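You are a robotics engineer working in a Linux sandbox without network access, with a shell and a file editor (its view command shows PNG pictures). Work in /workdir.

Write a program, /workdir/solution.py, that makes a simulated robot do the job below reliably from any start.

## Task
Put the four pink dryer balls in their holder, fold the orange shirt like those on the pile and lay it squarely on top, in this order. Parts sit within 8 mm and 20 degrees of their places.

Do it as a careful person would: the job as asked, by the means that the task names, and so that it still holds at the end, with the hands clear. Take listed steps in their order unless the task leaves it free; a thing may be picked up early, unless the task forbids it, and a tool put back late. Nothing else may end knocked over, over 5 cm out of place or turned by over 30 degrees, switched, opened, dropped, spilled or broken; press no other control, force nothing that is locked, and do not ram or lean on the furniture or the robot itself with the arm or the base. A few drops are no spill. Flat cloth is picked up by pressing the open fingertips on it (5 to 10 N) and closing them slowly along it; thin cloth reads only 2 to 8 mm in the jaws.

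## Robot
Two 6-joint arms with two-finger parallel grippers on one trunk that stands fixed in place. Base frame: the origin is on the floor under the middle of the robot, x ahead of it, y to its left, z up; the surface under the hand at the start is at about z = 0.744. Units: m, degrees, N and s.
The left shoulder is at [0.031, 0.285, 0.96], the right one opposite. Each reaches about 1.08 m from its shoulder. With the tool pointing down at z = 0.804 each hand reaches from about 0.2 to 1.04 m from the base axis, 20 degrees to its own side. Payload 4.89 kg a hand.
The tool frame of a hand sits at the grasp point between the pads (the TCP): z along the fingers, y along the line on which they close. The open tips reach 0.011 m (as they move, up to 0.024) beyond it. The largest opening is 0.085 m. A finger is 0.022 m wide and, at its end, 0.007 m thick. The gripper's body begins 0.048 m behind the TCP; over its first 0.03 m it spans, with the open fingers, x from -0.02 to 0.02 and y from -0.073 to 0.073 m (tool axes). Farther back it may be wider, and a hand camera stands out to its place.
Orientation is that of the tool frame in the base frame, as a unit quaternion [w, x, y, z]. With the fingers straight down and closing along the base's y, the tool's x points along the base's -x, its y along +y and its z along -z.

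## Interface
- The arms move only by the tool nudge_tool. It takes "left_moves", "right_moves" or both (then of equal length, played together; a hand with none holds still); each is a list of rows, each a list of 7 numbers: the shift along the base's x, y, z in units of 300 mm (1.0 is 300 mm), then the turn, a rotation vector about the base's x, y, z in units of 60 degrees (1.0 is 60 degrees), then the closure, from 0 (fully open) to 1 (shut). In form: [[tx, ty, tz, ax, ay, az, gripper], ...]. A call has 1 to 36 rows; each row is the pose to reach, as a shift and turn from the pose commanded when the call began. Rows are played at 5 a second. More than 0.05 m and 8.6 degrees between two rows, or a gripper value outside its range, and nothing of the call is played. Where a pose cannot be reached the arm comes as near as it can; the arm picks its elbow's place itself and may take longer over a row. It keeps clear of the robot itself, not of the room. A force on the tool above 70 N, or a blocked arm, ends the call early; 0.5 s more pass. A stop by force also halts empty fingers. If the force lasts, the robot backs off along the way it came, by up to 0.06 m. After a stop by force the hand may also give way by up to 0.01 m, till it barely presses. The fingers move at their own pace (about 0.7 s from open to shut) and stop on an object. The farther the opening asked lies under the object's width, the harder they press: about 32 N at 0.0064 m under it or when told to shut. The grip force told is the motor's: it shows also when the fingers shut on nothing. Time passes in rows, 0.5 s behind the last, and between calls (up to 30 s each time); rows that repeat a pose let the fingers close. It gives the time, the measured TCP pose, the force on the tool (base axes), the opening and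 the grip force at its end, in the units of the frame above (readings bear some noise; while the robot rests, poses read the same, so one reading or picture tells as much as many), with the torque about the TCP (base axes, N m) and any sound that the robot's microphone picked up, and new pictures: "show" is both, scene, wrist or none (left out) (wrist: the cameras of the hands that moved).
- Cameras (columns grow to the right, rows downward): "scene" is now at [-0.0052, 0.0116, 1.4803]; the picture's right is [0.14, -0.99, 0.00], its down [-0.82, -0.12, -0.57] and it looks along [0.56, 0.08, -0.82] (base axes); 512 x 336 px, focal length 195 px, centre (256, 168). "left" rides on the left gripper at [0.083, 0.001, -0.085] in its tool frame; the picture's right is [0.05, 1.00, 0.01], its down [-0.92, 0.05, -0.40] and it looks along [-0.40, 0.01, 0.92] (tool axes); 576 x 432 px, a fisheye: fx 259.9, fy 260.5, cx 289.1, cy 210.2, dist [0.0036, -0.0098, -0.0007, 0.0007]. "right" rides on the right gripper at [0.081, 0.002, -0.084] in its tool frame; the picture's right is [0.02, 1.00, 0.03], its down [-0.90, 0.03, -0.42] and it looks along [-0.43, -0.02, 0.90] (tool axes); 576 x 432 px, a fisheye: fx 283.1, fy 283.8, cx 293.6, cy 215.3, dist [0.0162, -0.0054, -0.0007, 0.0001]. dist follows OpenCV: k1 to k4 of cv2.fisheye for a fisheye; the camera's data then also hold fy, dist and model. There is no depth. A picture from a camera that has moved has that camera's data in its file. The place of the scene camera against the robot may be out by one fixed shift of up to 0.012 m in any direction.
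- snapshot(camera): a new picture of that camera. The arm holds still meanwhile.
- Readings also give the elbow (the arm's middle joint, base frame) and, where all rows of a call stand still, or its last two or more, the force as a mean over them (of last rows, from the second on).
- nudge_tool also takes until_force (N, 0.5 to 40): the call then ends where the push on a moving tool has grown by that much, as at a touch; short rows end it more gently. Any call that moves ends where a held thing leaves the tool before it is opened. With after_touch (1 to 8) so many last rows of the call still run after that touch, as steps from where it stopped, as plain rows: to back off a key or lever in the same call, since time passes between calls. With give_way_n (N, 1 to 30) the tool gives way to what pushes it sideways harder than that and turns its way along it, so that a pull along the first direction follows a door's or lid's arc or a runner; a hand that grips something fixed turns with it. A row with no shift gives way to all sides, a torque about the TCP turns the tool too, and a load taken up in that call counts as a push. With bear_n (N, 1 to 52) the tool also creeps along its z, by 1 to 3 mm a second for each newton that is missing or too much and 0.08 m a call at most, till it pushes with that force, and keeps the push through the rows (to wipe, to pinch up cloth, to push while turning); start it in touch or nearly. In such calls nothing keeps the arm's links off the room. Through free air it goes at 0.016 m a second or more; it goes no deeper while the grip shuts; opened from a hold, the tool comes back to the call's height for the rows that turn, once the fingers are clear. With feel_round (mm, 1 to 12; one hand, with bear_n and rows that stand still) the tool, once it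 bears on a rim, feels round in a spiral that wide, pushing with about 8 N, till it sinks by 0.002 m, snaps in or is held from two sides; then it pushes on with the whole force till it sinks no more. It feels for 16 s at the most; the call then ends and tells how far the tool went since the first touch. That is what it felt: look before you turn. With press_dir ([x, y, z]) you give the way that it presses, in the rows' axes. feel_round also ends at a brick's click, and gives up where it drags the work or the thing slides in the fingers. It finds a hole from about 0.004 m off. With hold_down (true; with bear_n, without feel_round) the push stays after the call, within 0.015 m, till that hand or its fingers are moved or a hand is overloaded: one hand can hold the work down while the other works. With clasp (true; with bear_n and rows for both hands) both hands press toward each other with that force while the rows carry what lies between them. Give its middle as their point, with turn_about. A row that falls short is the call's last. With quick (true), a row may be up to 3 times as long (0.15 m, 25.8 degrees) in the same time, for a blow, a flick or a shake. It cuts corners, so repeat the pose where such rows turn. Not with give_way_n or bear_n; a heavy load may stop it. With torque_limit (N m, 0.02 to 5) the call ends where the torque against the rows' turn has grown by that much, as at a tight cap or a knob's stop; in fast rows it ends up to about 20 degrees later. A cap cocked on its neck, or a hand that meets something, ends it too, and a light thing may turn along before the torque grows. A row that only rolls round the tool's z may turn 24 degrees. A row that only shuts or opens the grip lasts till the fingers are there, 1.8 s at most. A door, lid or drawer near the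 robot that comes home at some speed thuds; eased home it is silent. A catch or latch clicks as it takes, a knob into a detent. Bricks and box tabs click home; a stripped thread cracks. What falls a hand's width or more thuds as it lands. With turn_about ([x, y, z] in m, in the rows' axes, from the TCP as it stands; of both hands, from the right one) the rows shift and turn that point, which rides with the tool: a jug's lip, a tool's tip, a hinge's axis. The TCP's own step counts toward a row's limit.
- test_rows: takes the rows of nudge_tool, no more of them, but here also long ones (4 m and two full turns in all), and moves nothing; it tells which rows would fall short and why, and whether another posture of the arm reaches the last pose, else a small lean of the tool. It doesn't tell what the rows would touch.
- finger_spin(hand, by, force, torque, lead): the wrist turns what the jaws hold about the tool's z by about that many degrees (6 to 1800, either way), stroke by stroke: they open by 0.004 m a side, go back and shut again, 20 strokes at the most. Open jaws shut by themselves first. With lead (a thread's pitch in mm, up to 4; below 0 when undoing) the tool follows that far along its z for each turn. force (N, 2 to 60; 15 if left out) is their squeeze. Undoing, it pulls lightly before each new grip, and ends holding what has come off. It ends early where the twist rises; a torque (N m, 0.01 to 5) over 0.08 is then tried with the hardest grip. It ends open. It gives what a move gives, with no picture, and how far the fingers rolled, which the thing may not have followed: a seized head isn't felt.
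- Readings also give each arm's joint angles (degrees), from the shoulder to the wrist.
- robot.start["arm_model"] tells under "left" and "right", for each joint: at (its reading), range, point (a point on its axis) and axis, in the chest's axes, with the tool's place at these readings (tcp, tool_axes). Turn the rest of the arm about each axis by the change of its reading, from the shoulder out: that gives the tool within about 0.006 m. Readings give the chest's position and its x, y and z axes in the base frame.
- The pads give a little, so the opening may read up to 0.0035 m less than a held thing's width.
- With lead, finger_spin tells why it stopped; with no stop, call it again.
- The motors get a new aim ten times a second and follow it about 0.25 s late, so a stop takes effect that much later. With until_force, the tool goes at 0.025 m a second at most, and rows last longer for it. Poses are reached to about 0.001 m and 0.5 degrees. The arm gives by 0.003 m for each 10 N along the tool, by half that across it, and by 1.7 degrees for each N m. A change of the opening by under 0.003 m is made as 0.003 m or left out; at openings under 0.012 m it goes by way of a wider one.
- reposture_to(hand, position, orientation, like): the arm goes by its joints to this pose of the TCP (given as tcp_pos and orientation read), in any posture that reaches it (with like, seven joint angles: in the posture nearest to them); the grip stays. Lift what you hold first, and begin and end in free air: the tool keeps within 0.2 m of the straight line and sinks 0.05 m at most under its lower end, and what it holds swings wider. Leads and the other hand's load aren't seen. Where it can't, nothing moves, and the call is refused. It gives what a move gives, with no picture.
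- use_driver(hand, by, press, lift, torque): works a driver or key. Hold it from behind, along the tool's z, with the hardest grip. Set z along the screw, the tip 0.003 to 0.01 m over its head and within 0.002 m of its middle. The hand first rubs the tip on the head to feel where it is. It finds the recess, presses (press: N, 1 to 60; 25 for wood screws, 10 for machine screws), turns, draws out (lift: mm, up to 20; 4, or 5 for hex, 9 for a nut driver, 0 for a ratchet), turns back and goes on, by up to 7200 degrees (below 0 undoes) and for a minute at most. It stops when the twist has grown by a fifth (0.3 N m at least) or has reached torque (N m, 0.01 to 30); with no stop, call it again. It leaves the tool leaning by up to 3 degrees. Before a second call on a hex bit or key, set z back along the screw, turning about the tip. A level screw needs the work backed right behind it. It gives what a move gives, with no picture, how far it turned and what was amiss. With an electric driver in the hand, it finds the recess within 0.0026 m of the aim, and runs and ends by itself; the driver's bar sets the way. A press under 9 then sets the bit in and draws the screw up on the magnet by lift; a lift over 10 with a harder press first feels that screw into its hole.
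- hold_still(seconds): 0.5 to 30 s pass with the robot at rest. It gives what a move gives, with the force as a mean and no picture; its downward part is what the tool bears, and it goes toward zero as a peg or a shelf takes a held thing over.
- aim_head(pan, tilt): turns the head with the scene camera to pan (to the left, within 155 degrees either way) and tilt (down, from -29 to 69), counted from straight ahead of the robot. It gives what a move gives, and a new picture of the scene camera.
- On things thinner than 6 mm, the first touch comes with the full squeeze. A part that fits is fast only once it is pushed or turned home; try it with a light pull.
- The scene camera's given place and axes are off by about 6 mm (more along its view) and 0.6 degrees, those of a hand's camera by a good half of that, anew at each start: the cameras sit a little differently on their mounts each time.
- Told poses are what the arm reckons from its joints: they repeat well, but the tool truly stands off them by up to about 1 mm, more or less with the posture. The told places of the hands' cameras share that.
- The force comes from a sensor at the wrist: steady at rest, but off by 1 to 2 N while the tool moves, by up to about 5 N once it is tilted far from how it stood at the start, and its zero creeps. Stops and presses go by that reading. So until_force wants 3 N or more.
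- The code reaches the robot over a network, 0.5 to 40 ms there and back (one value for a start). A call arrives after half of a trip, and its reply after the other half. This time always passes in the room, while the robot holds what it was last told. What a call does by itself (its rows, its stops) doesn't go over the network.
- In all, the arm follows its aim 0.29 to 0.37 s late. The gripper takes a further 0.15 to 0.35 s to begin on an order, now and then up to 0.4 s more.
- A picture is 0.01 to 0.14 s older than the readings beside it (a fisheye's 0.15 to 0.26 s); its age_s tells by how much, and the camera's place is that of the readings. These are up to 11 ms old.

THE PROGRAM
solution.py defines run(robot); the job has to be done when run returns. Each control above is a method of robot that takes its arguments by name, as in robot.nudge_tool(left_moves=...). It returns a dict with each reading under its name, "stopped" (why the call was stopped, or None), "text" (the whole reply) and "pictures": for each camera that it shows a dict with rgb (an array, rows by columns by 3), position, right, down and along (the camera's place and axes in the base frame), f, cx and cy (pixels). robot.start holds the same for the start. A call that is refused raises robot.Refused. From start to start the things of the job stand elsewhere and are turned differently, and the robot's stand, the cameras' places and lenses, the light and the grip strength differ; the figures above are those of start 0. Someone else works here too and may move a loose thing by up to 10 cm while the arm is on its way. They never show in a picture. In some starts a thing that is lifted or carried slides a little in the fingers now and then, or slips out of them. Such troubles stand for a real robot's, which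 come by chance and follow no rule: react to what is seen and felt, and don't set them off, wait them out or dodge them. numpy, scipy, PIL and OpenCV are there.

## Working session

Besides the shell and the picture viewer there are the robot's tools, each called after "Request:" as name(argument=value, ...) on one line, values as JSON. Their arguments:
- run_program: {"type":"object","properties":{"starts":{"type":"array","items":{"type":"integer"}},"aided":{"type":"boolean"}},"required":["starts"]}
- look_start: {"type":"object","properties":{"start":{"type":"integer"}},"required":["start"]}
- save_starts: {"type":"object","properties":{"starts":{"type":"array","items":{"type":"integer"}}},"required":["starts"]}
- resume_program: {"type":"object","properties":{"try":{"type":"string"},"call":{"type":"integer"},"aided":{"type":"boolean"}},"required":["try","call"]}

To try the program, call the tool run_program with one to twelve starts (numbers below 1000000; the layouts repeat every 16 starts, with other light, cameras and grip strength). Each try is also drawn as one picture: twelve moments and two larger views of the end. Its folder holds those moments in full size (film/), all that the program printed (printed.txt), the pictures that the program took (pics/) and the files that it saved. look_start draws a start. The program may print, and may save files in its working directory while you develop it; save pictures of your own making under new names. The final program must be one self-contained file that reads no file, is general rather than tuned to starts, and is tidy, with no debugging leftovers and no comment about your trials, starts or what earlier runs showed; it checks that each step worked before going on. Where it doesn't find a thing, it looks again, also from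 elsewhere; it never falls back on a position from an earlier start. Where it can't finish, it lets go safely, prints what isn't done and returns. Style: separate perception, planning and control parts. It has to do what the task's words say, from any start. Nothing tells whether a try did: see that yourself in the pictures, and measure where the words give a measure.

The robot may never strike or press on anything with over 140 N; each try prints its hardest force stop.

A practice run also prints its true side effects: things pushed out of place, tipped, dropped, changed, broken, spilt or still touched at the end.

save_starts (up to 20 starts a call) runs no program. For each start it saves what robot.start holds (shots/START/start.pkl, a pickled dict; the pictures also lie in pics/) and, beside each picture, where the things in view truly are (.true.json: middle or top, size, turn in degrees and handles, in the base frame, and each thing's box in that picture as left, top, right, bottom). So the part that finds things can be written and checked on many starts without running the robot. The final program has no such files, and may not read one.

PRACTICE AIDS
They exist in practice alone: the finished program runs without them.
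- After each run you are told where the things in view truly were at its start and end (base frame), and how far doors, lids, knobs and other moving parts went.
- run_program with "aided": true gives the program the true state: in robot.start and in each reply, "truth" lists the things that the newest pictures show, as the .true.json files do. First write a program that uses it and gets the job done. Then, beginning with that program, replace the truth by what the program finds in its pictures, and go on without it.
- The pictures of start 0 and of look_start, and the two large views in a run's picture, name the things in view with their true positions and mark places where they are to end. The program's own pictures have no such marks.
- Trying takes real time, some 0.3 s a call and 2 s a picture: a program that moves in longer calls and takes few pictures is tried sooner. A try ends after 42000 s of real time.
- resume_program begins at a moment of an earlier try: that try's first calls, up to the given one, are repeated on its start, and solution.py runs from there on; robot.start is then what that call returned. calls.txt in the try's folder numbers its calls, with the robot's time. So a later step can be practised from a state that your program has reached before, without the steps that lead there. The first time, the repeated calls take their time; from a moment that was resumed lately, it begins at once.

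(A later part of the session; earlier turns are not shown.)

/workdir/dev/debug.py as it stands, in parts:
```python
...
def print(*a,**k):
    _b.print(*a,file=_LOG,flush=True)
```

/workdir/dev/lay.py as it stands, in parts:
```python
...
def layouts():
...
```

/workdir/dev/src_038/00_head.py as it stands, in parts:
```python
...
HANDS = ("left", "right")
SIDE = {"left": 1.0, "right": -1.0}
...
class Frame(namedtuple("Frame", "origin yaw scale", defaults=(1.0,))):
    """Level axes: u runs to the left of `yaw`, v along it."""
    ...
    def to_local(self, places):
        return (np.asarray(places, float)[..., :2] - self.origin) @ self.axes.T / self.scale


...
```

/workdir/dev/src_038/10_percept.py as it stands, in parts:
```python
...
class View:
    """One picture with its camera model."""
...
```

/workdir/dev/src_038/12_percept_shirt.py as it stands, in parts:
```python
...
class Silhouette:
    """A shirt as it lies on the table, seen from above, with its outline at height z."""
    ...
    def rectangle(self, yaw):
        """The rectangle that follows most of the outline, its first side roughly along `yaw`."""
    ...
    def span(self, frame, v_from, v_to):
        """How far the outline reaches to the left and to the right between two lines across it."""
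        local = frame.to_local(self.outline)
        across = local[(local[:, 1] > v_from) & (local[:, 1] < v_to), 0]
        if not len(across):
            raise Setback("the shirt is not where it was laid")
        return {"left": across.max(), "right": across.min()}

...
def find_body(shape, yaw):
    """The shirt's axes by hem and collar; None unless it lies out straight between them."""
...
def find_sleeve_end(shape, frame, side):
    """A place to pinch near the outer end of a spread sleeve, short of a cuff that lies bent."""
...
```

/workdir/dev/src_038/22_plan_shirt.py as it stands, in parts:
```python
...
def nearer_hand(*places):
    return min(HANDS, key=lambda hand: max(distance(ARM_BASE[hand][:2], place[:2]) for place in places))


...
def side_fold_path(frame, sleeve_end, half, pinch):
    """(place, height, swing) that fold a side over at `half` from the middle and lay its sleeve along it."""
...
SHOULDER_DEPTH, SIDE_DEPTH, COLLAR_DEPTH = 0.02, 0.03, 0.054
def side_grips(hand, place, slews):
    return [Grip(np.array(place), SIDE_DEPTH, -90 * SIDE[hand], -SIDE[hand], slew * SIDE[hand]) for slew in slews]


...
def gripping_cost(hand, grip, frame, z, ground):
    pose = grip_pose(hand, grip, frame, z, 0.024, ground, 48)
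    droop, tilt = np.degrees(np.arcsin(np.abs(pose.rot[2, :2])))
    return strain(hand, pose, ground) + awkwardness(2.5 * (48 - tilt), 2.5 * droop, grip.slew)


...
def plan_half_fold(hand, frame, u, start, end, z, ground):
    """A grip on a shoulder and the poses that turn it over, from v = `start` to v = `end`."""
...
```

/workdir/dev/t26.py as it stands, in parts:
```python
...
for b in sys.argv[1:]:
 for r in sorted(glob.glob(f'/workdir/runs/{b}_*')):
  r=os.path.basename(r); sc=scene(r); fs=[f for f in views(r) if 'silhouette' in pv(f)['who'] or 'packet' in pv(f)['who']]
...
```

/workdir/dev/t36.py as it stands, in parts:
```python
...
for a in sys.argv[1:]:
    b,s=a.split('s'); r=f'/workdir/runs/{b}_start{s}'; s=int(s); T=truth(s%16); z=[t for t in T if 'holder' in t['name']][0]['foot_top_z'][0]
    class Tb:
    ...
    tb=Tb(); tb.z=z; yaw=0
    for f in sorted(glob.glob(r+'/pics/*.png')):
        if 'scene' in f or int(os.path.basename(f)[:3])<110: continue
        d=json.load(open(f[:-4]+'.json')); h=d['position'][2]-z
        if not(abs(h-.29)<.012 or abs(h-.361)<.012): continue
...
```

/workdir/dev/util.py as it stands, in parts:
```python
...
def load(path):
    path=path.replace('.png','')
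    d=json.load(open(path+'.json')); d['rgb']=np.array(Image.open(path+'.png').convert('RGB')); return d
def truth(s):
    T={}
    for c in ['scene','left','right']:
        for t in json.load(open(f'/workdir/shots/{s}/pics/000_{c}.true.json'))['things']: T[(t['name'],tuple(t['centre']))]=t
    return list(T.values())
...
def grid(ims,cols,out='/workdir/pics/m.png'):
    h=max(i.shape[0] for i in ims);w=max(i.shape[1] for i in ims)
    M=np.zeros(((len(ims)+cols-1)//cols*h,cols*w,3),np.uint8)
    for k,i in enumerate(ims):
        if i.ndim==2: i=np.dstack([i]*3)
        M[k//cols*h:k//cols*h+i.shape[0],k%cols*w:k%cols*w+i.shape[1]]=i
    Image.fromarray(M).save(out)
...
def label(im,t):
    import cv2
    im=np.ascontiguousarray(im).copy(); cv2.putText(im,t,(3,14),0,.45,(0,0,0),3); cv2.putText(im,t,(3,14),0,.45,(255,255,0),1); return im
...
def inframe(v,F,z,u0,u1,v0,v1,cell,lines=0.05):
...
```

View /workdir/pics/m.png

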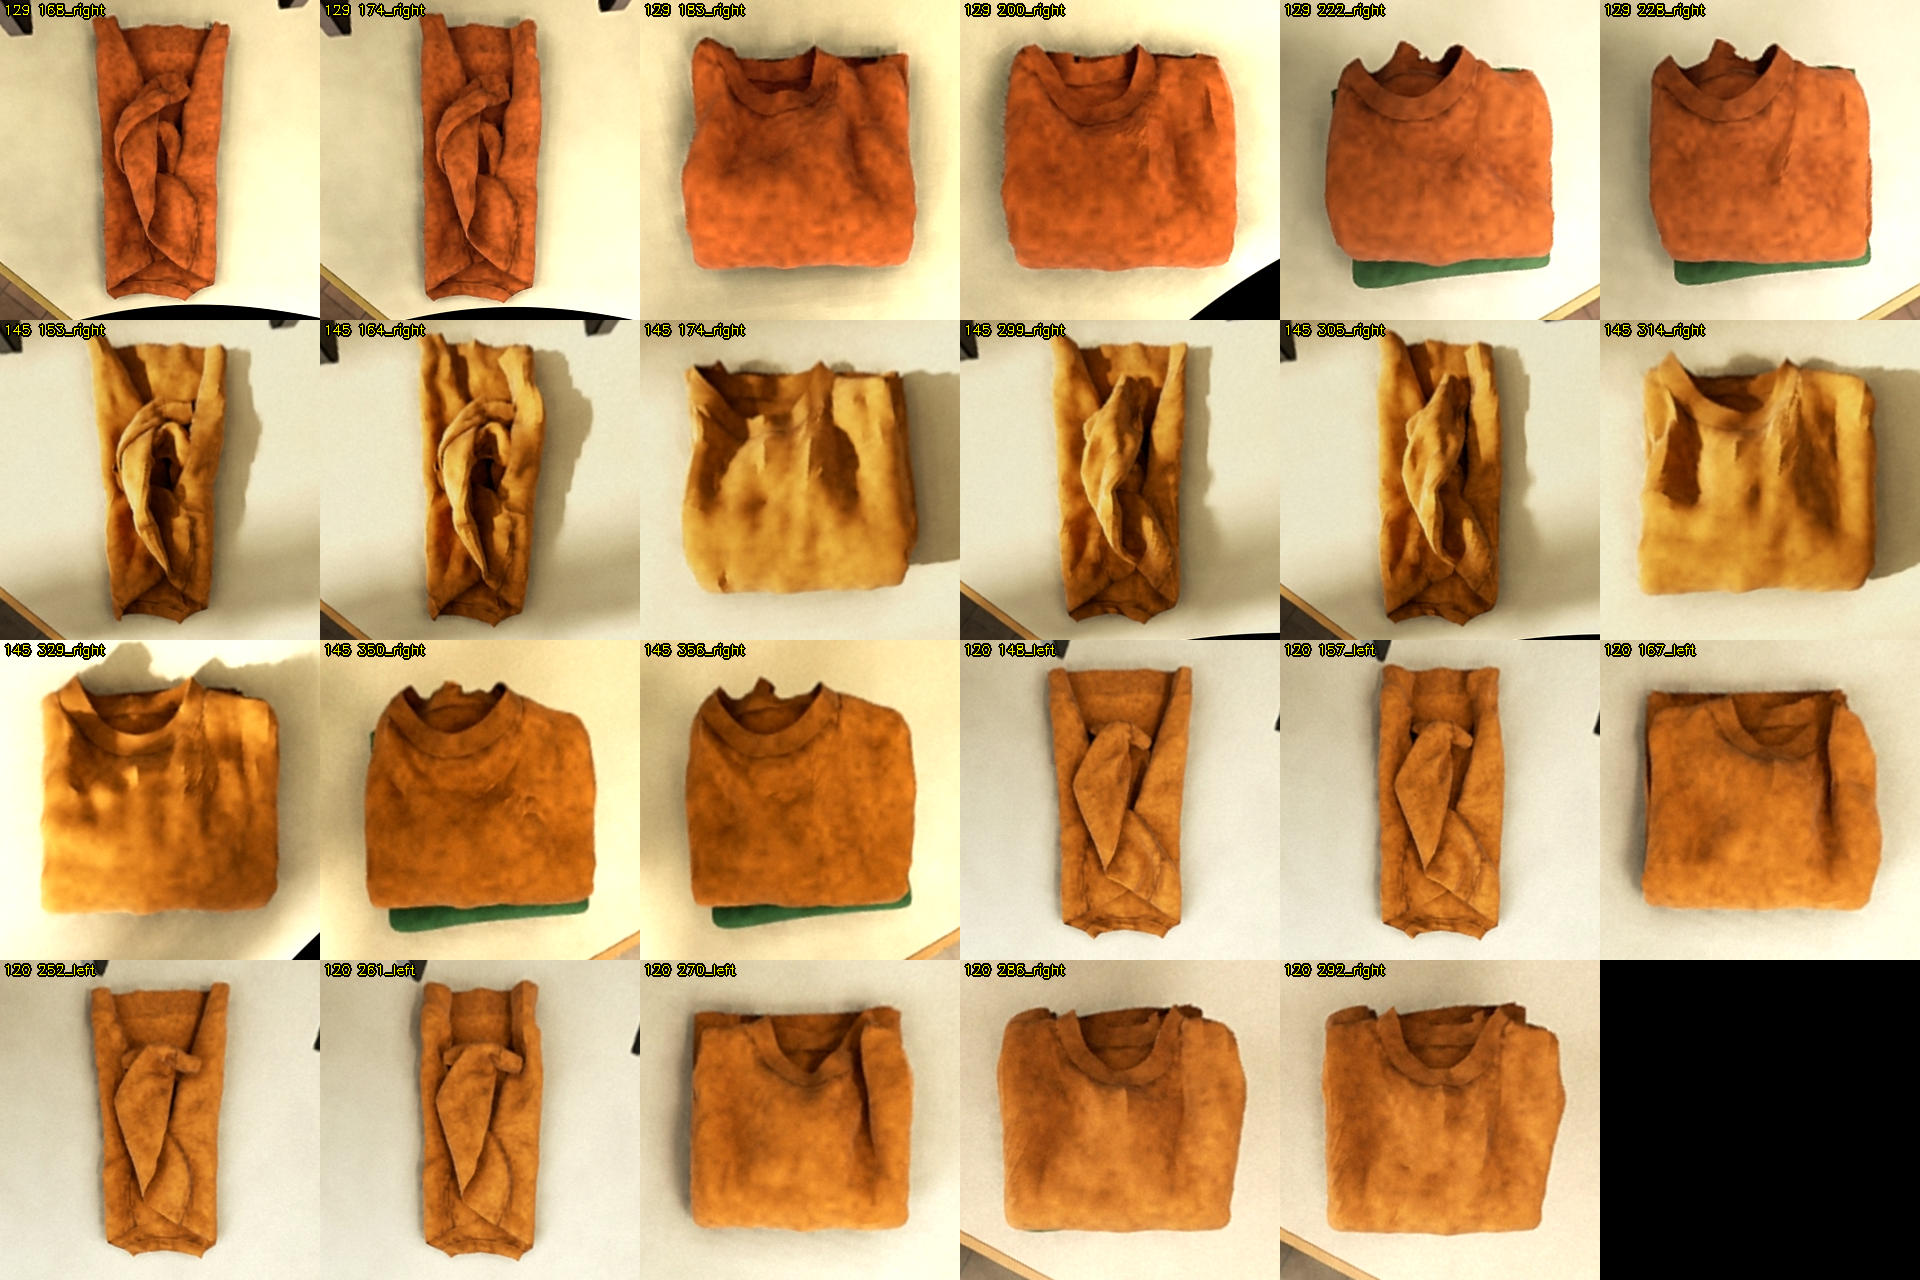

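```bash
cd /workdir/dev && ls /workdir/runs/038_start129 && head -c 1500 /workdir/runs/038_start129/calls.txt && cat > t37.py <<'EOF'
"side folds of final-build runs: where the strip's shoulder edges and collar come to lie in the flat shirt's axes"
import cv2,sys,os,glob; from util import *; from lib import *
ims=[]
for r in sorted(sum([glob.glob(f'/workdir/runs/{b}_*') for b in sys.argv[1:]],[])):
    s=int(r.split('start')[1]); T=truth(s%16); z=[t for t in T if 'holder' in t['name']][0]['foot_top_z'][0]
    class Tb:
        def margin(self,pl): return np.ones(np.asarray(pl).shape[:-1])
    tb=Tb(); tb.z=z; flat=None
    for f in sorted(glob.glob(r+'/pics/*.png')):
        if 'scene' in f or int(os.path.basename(f)[:3])<100: continue
        d=json.load(open(f[:-4]+'.json')); h=d['position'][2]-z
        if abs(h-.46)<.012: flat=f
        if abs(h-.361)<.012 and flat:
            v=View(load(f)); sh=Silhouette(v,tb,v.pos[:2],z+.01)
            if not .045<sh.area<.09: continue
            v0=View(load(flat)); s0=Silhouette(v0,tb,v0.pos[:2]+[.1,0],z+.004); F=find_body(s0,0) or find_body(s0,30) or find_body(s0,-30); flat=None
            ends=[find_sleeve_end(s0,F,SIDE[h]) for h in HANDS]; G=Frame(F.origin,F.yaw)
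            paths=[side_fold_path(G,e,.072,.04) for e in ends]; hs=[nearer_hand(e,*(st[0] for st in p)) for e,p in zip(ends,paths)]
            sp=[sh.span(G,a-.005,a+.005) for a in(-.14,-.07,0,.07)]
            print(s,F.origin.round(2),'%3.0f'%F.yaw,'sc %.2f'%F.scale,''.join(h[0] for h in hs),'ends',[(G.to_local(e)*1000).round().astype(int).tolist() for e in ends],'L',[round(1000*x['left']) for x in sp],'R',[round(-1000*x['right']) for x in sp])
            a,px=inframe(v0,G,z+.004,-.43,.43,-.21,.21,.0022,0)
            for e,p in zip(ends,paths): cv2.polylines(a,[px(G.to_local([e]+[st[0] for st in p]))],False,(0,0,255),1)
            b,px=inframe(v,G,z+.01,-.12,.12,-.21,.21,.0022,0); cv2.polylines(b,[px(np.array([(0,-.21),(0,.21)]))],False,(0,0,255),1)
            ims.append(label(np.hstack([a,b]),f'{s} '+''.join(h[0] for h in hs)))
grid(ims,4)
EOF
python3 t37.py 032 038
```

```text
calls.txt
film
film.png
pics
printed.txt
solution.py
1 2.1 s nudge_tool
2 2.1 s snapshot
3 2.1 s snapshot
4 2.1 s snapshot
5 3.8 s aim_head
6 6.2 s nudge_tool
7 6.2 s snapshot
8 6.2 s snapshot
9 6.2 s snapshot
10 10.2 s nudge_tool
11 12.6 s nudge_tool
12 13.9 s nudge_tool
13 18.5 s nudge_tool
14 18.5 s snapshot
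15 19.8 s nudge_tool
16 19.8 s snapshot
17 21.2 s nudge_tool
18 23.1 s nudge_tool
19 24.7 s nudge_tool
20 26.5 s nudge_tool
21 26.6 s snapshot
22 27.9 s nudge_tool
23 27.9 s snapshot
24 28.9 s nudge_tool
25 30.4 s nudge_tool
26 33.0 s nudge_tool
27 34.2 s nudge_tool
28 34.2 s snapshot
29 36.3 s nudge_tool
30 36.3 s snapshot
31 37.6 s nudge_tool
32 37.6 s snapshot
33 39.1 s nudge_tool
34 40.7 s nudge_tool
35 42.3 s nudge_tool
36 44.1 s nudge_tool
37 44.2 s snapshot
38 45.9 s nudge_tool
39 45.9 s snapshot
40 46.9 s nudge_tool
41 48.4 s nudge_tool
42 51.0 s nudge_tool
43 52.2 s nudge_tool
44 52.2 s snapshot
45 54.5 s nudge_tool
46 54.6 s snapshot
47 55.8 s nudge_tool
48 55.9 s snapshot
49 57.3 s nudge_tool
50 58.9 s nudge_tool
51 60.6 s nudge_tool
52 62.8 s nudge_tool
53 62.8 s snapshot
54 64.5 s nudge_tool
55 64.6 s snapshot
56 65.6 s nudge_tool
57 67.0 s nudge_tool
58 69.7 s nudge_tool
59 71.0 s nudge_tool
60 71.1 s snapshot
61 73.6 s nudge_tool
62 73.6 s snapshot
63 74.9 s nudge_tool
64 74.9 s snapshot
65 76.3 s nudge_tool
66 78.0 s nudge_tool
67 79.6 s nudge_tool
68 82.0 s nudge_tool
69 82.1 s snapshot
70 84.0 s nudge_tool
71 84.0 s snapshot
72 85.0 s nudge_tool
73 86.5 s nudge_tool
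74 89.1 s nudge_tool
75 90.5 s nudge_100 [0.76 0.15] -22 sc 0.97 ll ends [[345, -24], [-366, -12]] L [69, 75, 80, 89] R [71, 73, 73, 81]
101 [0.8  0.12] -18 sc 0.96 ll ends [[340, -69], [-331, -30]] L [71, 69, 74, 81] R [63, 68, 76, 82]
102 [0.6  0.21] -44 sc 0.98 ll ends [[333, -27], [-355, -13]] L [56, 60, 68, 79] R [81, 79, 78, 84]
103 [0.66 0.18] -34 sc 0.98 ll ends [[352, -21], [-332, -52]] L [68, 73, 73, 82] R [68, 73, 74, 82]
104 [0.68 0.02]  -5 sc 0.97 lr ends [[346, -63], [-339, -23]] L [66, 73, 73, 86] R [77, 76, 80, 86]
108 [0.71 0.2 ] -14 sc 1.01 ll ends [[370, -28], [-284, -39]] L [68, 71, 75, 84] R [67, 73, 77, 85]
109 [0.69 0.03]  -4 sc 0.97 lr ends [[339, -70], [-351, -63]] L [75, 80, 83, 90] R [73, 77, 78, 84]
110 [0.7 0.2] -30 sc 1.00 ll ends [[359, -22], [-302, -11]] L [76, 78, 78, 81] R [77, 79, 79, 76]
111 [0.68 0.36] -11 sc 0.97 ll ends [[347, -1], [-309, -43]] L [71, 73, 73, 81] R [63, 68, 76, 87]
112 [0.64 0.13] -34 sc 0.99 ll ends [[372, -18], [-356, -29]] L [77, 78, 86, 95] R [75, 78, 81, 90]
113 [ 0.75 -0.22]  -4 sc 0.98 rr ends [[295, -32], [-357, -53]] L [66, 69, 71, 80] R [72, 74, 77, 85]
115 [0.62 0.29] -33 sc 0.98 ll ends [[335, -50], [-367, -58]] L [59, 61, 62, 69] R [75, 78, 82, 89]
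116 [0.69 0.13] -18 sc 0.98 ll ends [[354, 18], [-304, -10]] L [73, 75, 72, 83] R [76, 74, 73, 77]
120 [0.69 0.01]  -3 sc 0.96 lr ends [[333, -35], [-343, -27]] L [82, 82, 85, 89] R [74, 74, 78, 86]
120 [0.69 0.01]  -4 sc 0.97 lr ends [[335, -30], [-340, -22]] L [73, 78, 77, 83] R [73, 73, 76, 83]
121 [0.72 0.02] -23 sc 1.00 ll ends [[361, 38], [-307, -39]] L [75, 79, 78, 85] R [66, 70, 73, 80]
122 [0.69 0.12] -24 sc 0.98 ll ends [[370, -25], [-355, -24]] L [67, 72, 79, 91] R [70, 70, 71, 77]
123 [0.74 0.09] -21 sc 0.98 ll ends [[349, -31], [-349, -21]] L [71, 79, 79, 88] R [65, 66, 73, 82]
124 [0.73 0.21] -20 sc 0.99 ll ends [[369, -18], [-302, -50]] L [57, 64, 65, 79] R [72, 77, 82, 91]
125 [0.69 0.02]  -7 sc 0.99 lr ends [[369, -21], [-341, -47]] L [62, 69, 72, 83] R [76, 79, 82, 93]
126 [0.74 0.16] -29 sc 0.97 ll ends [[368, -14], [-327, -45]] L [76, 76, 76, 86] R [72, 75, 77, 84]
128 [0.64 0.24] -37 sc 0.99 ll ends [[349, -26], [-351, -23]] L [76, 79, 78, 87] R [70, 72, 76, 84]
129 [ 0.76 -0.21]  -0 sc 0.99 rr ends [[282, -36], [-360, -19]] L [61, 64, 66, 71] R [83, 82, 82, 88]
130 [0.68 0.14] -30 sc 0.99 ll ends [[359, -18], [-311, -24]] L [60, 74, 80, 90] R [76, 74, 71, 76]
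145 [ 0.76 -0.21]  -2 sc 0.98 rr ends [[295, -39], [-350, -24]] L [45, 54, 60, 71] R [86, 89, 86, 97]
145 [ 0.76 -0.2 ]  -3 sc 0.99 rr ends [[355, -27], [-375, -55]] L [62, 70, 71, 74] R [90, 89, 89, 96]
```

View /workdir/pics/m.png

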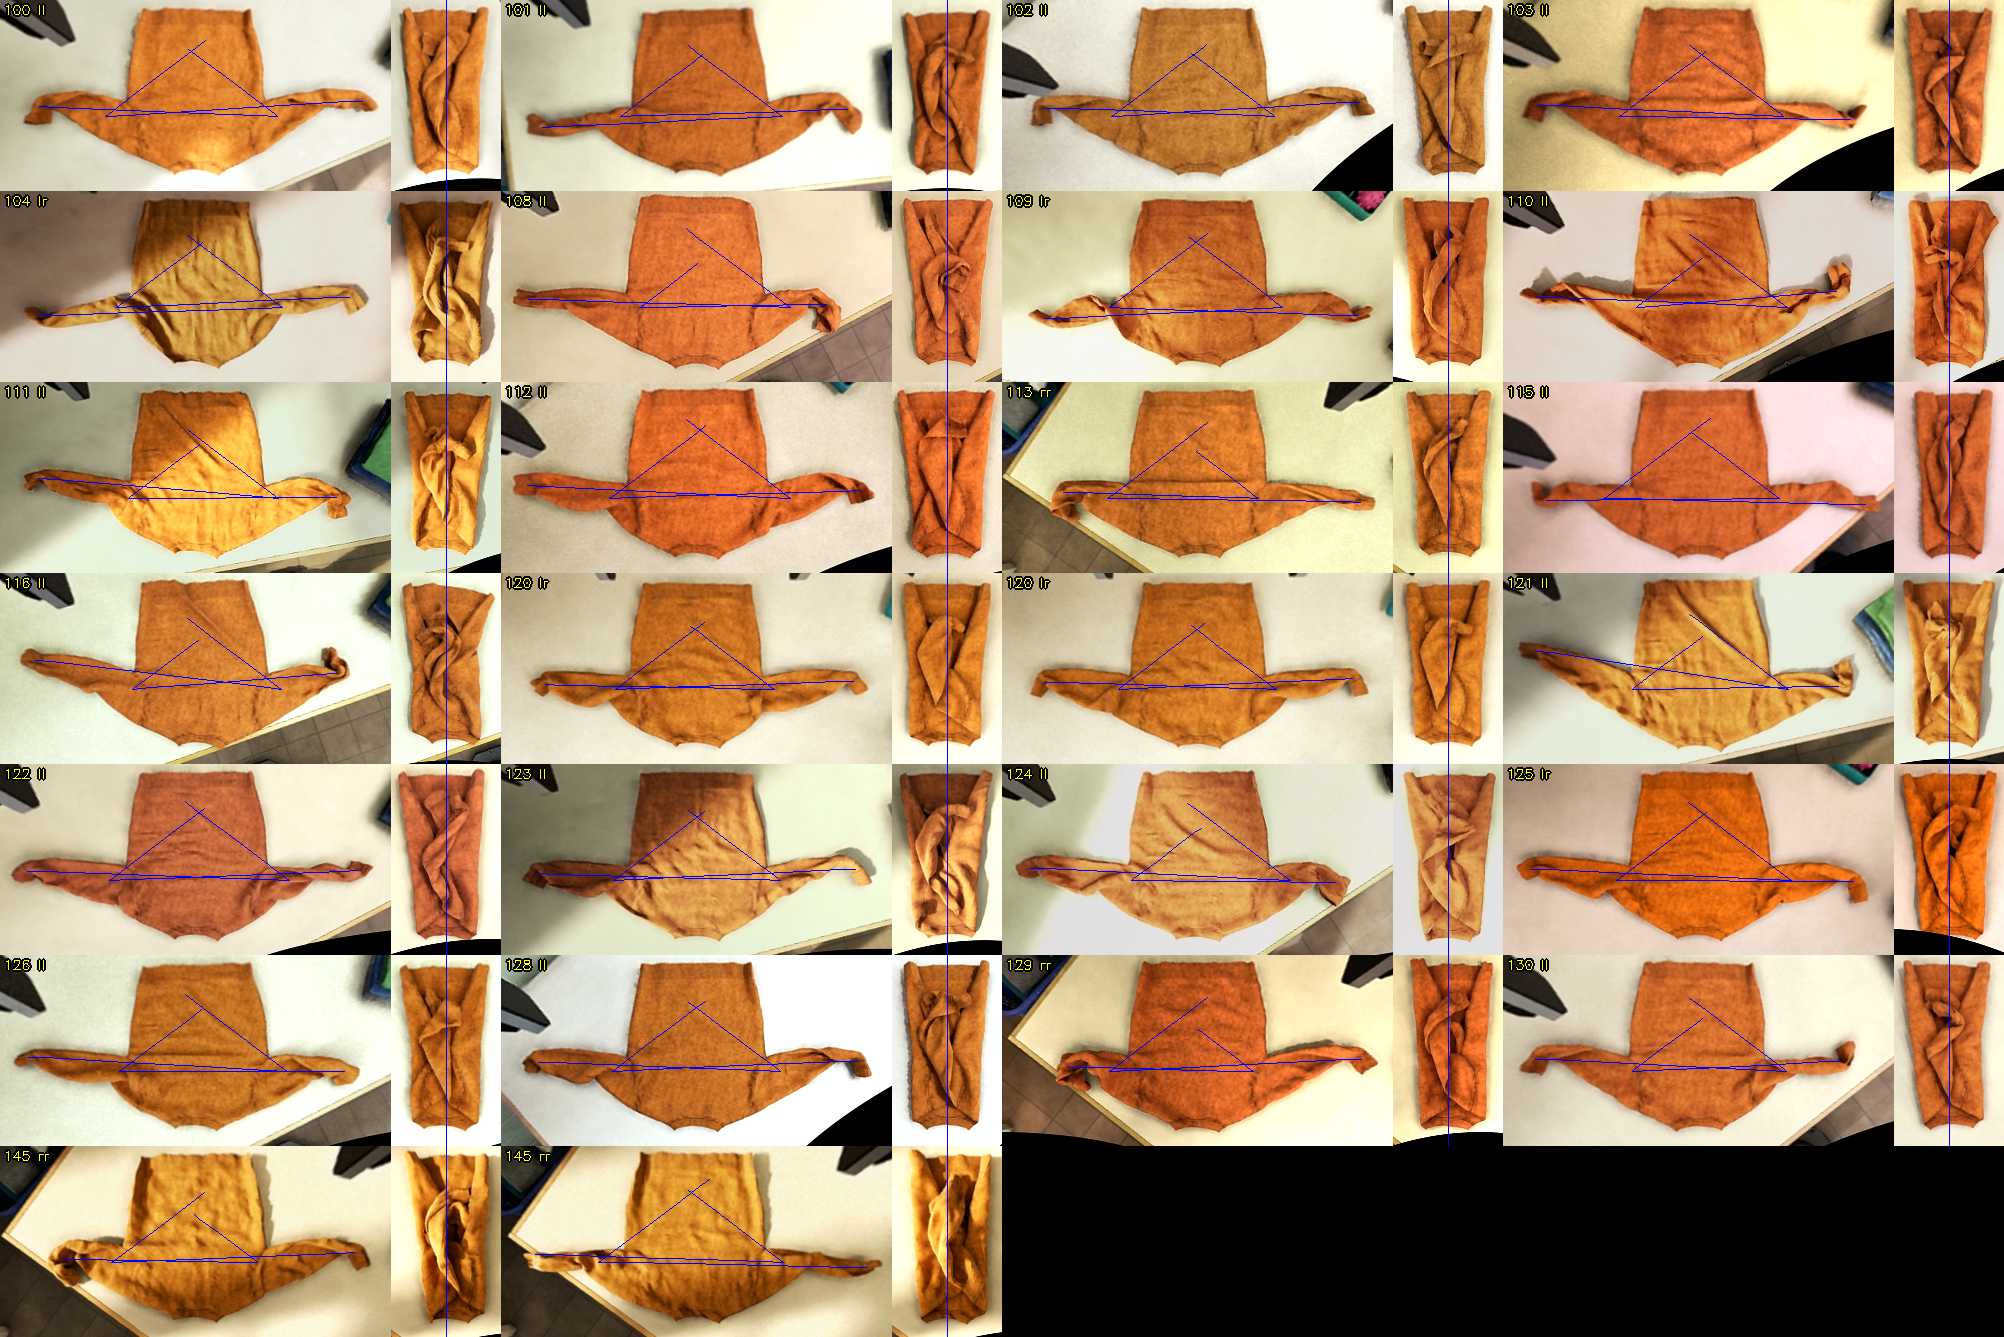

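```bash
cd /workdir/dev && cat > t38.py <<'EOF'
"half folds of final-build runs: the strip's collar end (flipped) over the packet"
import cv2,sys,os,glob; from util import *; from lib import *; from lay import layouts
ims=[]; LAY=layouts()
for r in sorted(sum([glob.glob(f'/workdir/runs/{b}_*') for b in sys.argv[1:]],[])):
    s=int(r.split('start')[1]); T=truth(s%16); z=[t for t in T if 'holder' in t['name']][0]['foot_top_z'][0]; sc=LAY[s%16]
    class Tb:
        def margin(self,pl): return np.ones(np.asarray(pl).shape[:-1])
    tb=Tb(); tb.z=z; strip=None
    for f in sorted(glob.glob(r+'/pics/*.png')):
        if 'scene' in f or int(os.path.basename(f)[:3])<100: continue
        d=json.load(open(f[:-4]+'.json')); h=d['position'][2]-z
        if abs(h-.361)<.012:
            v=View(load(f)); sh=Silhouette(v,tb,v.pos[:2],z+.01)
            if .045<sh.area<.09: strip=sh
        if abs(h-.29)<.012 and strip:
            v=View(load(f)); sh=Silhouette(v,tb,v.pos[:2],z+.014); b=strip.rectangle(-15); F=Frame(b.centre,b.yaw); bottom=b.size[0]/2
            start,end=.03-bottom,bottom-.032; edges=strip.span(F,start-.01,start+.01); info=[]
            for hand in HANDS:
                u=edges[hand]-SIDE[hand]*SHOULDER_DEPTH
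                slew=min(side_grips(hand,(u,end),range(0,61,10)),key=lambda g:gripping_cost(hand,g,F,z+.02,sc.ground)).slew
                p=plan_half_fold(hand,F,u,start,end,z,sc.ground); info.append(f'{hand[0]} cam{p.grip.camera_side} slew{abs(slew):.0f} tilt{np.degrees(np.arccos(-p.path[-1].rot[2,2])):.0f}')
            print(s,F.origin.round(2),round(F.yaw),info)
            a,px=inframe(strip.view,F,z+.01,-.11,.11,-bottom-.015,-bottom+.05,.0008,0); c,px=inframe(v,F,z+.022,-.11,.11,0.0,bottom+.02,.0008,0)
            im=np.vstack([a,c]); im[:,137]=(0,0,255); ims.append(label(im,f'{s} '+' '.join(i.split()[2] for i in info))); strip=None
grid(ims,7)
EOF
python3 t38.py 032 038
```

```text
100 [0.78 0.14] -22 ['l cam-1 slew10 tilt50', 'r cam-1 slew0 tilt48']
101 [0.81 0.11] -18 ['l cam-1 slew20 tilt48', 'r cam-1 slew0 tilt48']
102 [0.61 0.19] -44 ['l cam-1 slew0 tilt48', 'r cam-1 slew0 tilt44']
103 [0.67 0.17] -32 ['l cam-1 slew10 tilt48', 'r cam-1 slew0 tilt48']
104 [0.7  0.01] -4 ['l cam1 slew0 tilt48', 'r cam-1 slew0 tilt48']
108 [0.72 0.2 ] -14 ['l cam-1 slew0 tilt48', 'r cam-1 slew0 tilt48']
109 [0.7  0.03] -4 ['l cam1 slew0 tilt48', 'r cam-1 slew0 tilt48']
110 [0.71 0.19] -29 ['l cam-1 slew10 tilt48', 'r cam-1 slew0 tilt48']
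111 [0.7  0.36] -12 ['l cam-1 slew0 tilt48', 'r cam-1 slew10 tilt40']
112 [0.65 0.12] -34 ['l cam-1 slew10 tilt52', 'r cam-1 slew0 tilt44']
113 [ 0.77 -0.22] -2 ['l cam1 slew30 tilt48', 'r cam1 slew0 tilt48']
115 [0.62 0.27] -33 ['l cam-1 slew0 tilt48', 'r cam-1 slew10 tilt44']
116 [0.7  0.13] -19 ['l cam-1 slew0 tilt48', 'r cam-1 slew0 tilt48']
120 [0.7  0.01] -4 ['l cam1 slew0 tilt48', 'r cam-1 slew0 tilt48']
120 [0.7  0.01] -4 ['l cam1 slew0 tilt48', 'r cam-1 slew0 tilt48']
121 [0.74 0.01] -24 ['l cam-1 slew10 tilt49', 'r cam-1 slew0 tilt48']
122 [0.7  0.12] -24 ['l cam-1 slew0 tilt48', 'r cam-1 slew0 tilt44']
123 [0.76 0.09] -22 ['l cam-1 slew10 tilt48', 'r cam-1 slew0 tilt48']
124 [0.74 0.2 ] -18 ['l cam-1 slew0 tilt48', 'r cam-1 slew0 tilt48']
125 [0.7  0.01] -8 ['l cam1 slew0 tilt48', 'r cam-1 slew0 tilt48']
126 [0.75 0.15] -29 ['l cam-1 slew10 tilt49', 'r cam-1 slew0 tilt44']
128 [0.65 0.23] -37 ['l cam-1 slew10 tilt52', 'r cam-1 slew0 tilt48']
129 [ 0.78 -0.22] 1 ['l cam1 slew20 tilt48', 'r cam1 slew0 tilt48']
130 [0.69 0.14] -30 ['l cam-1 slew0 tilt48', 'r cam-1 slew0 tilt48']
145 [ 0.78 -0.23] 0 ['l cam1 slew30 tilt48', 'r cam1 slew0 tilt48']
145 [ 0.77 -0.21] -2 ['l cam1 slew30 tilt48', 'r cam1 slew0 tilt48']
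```

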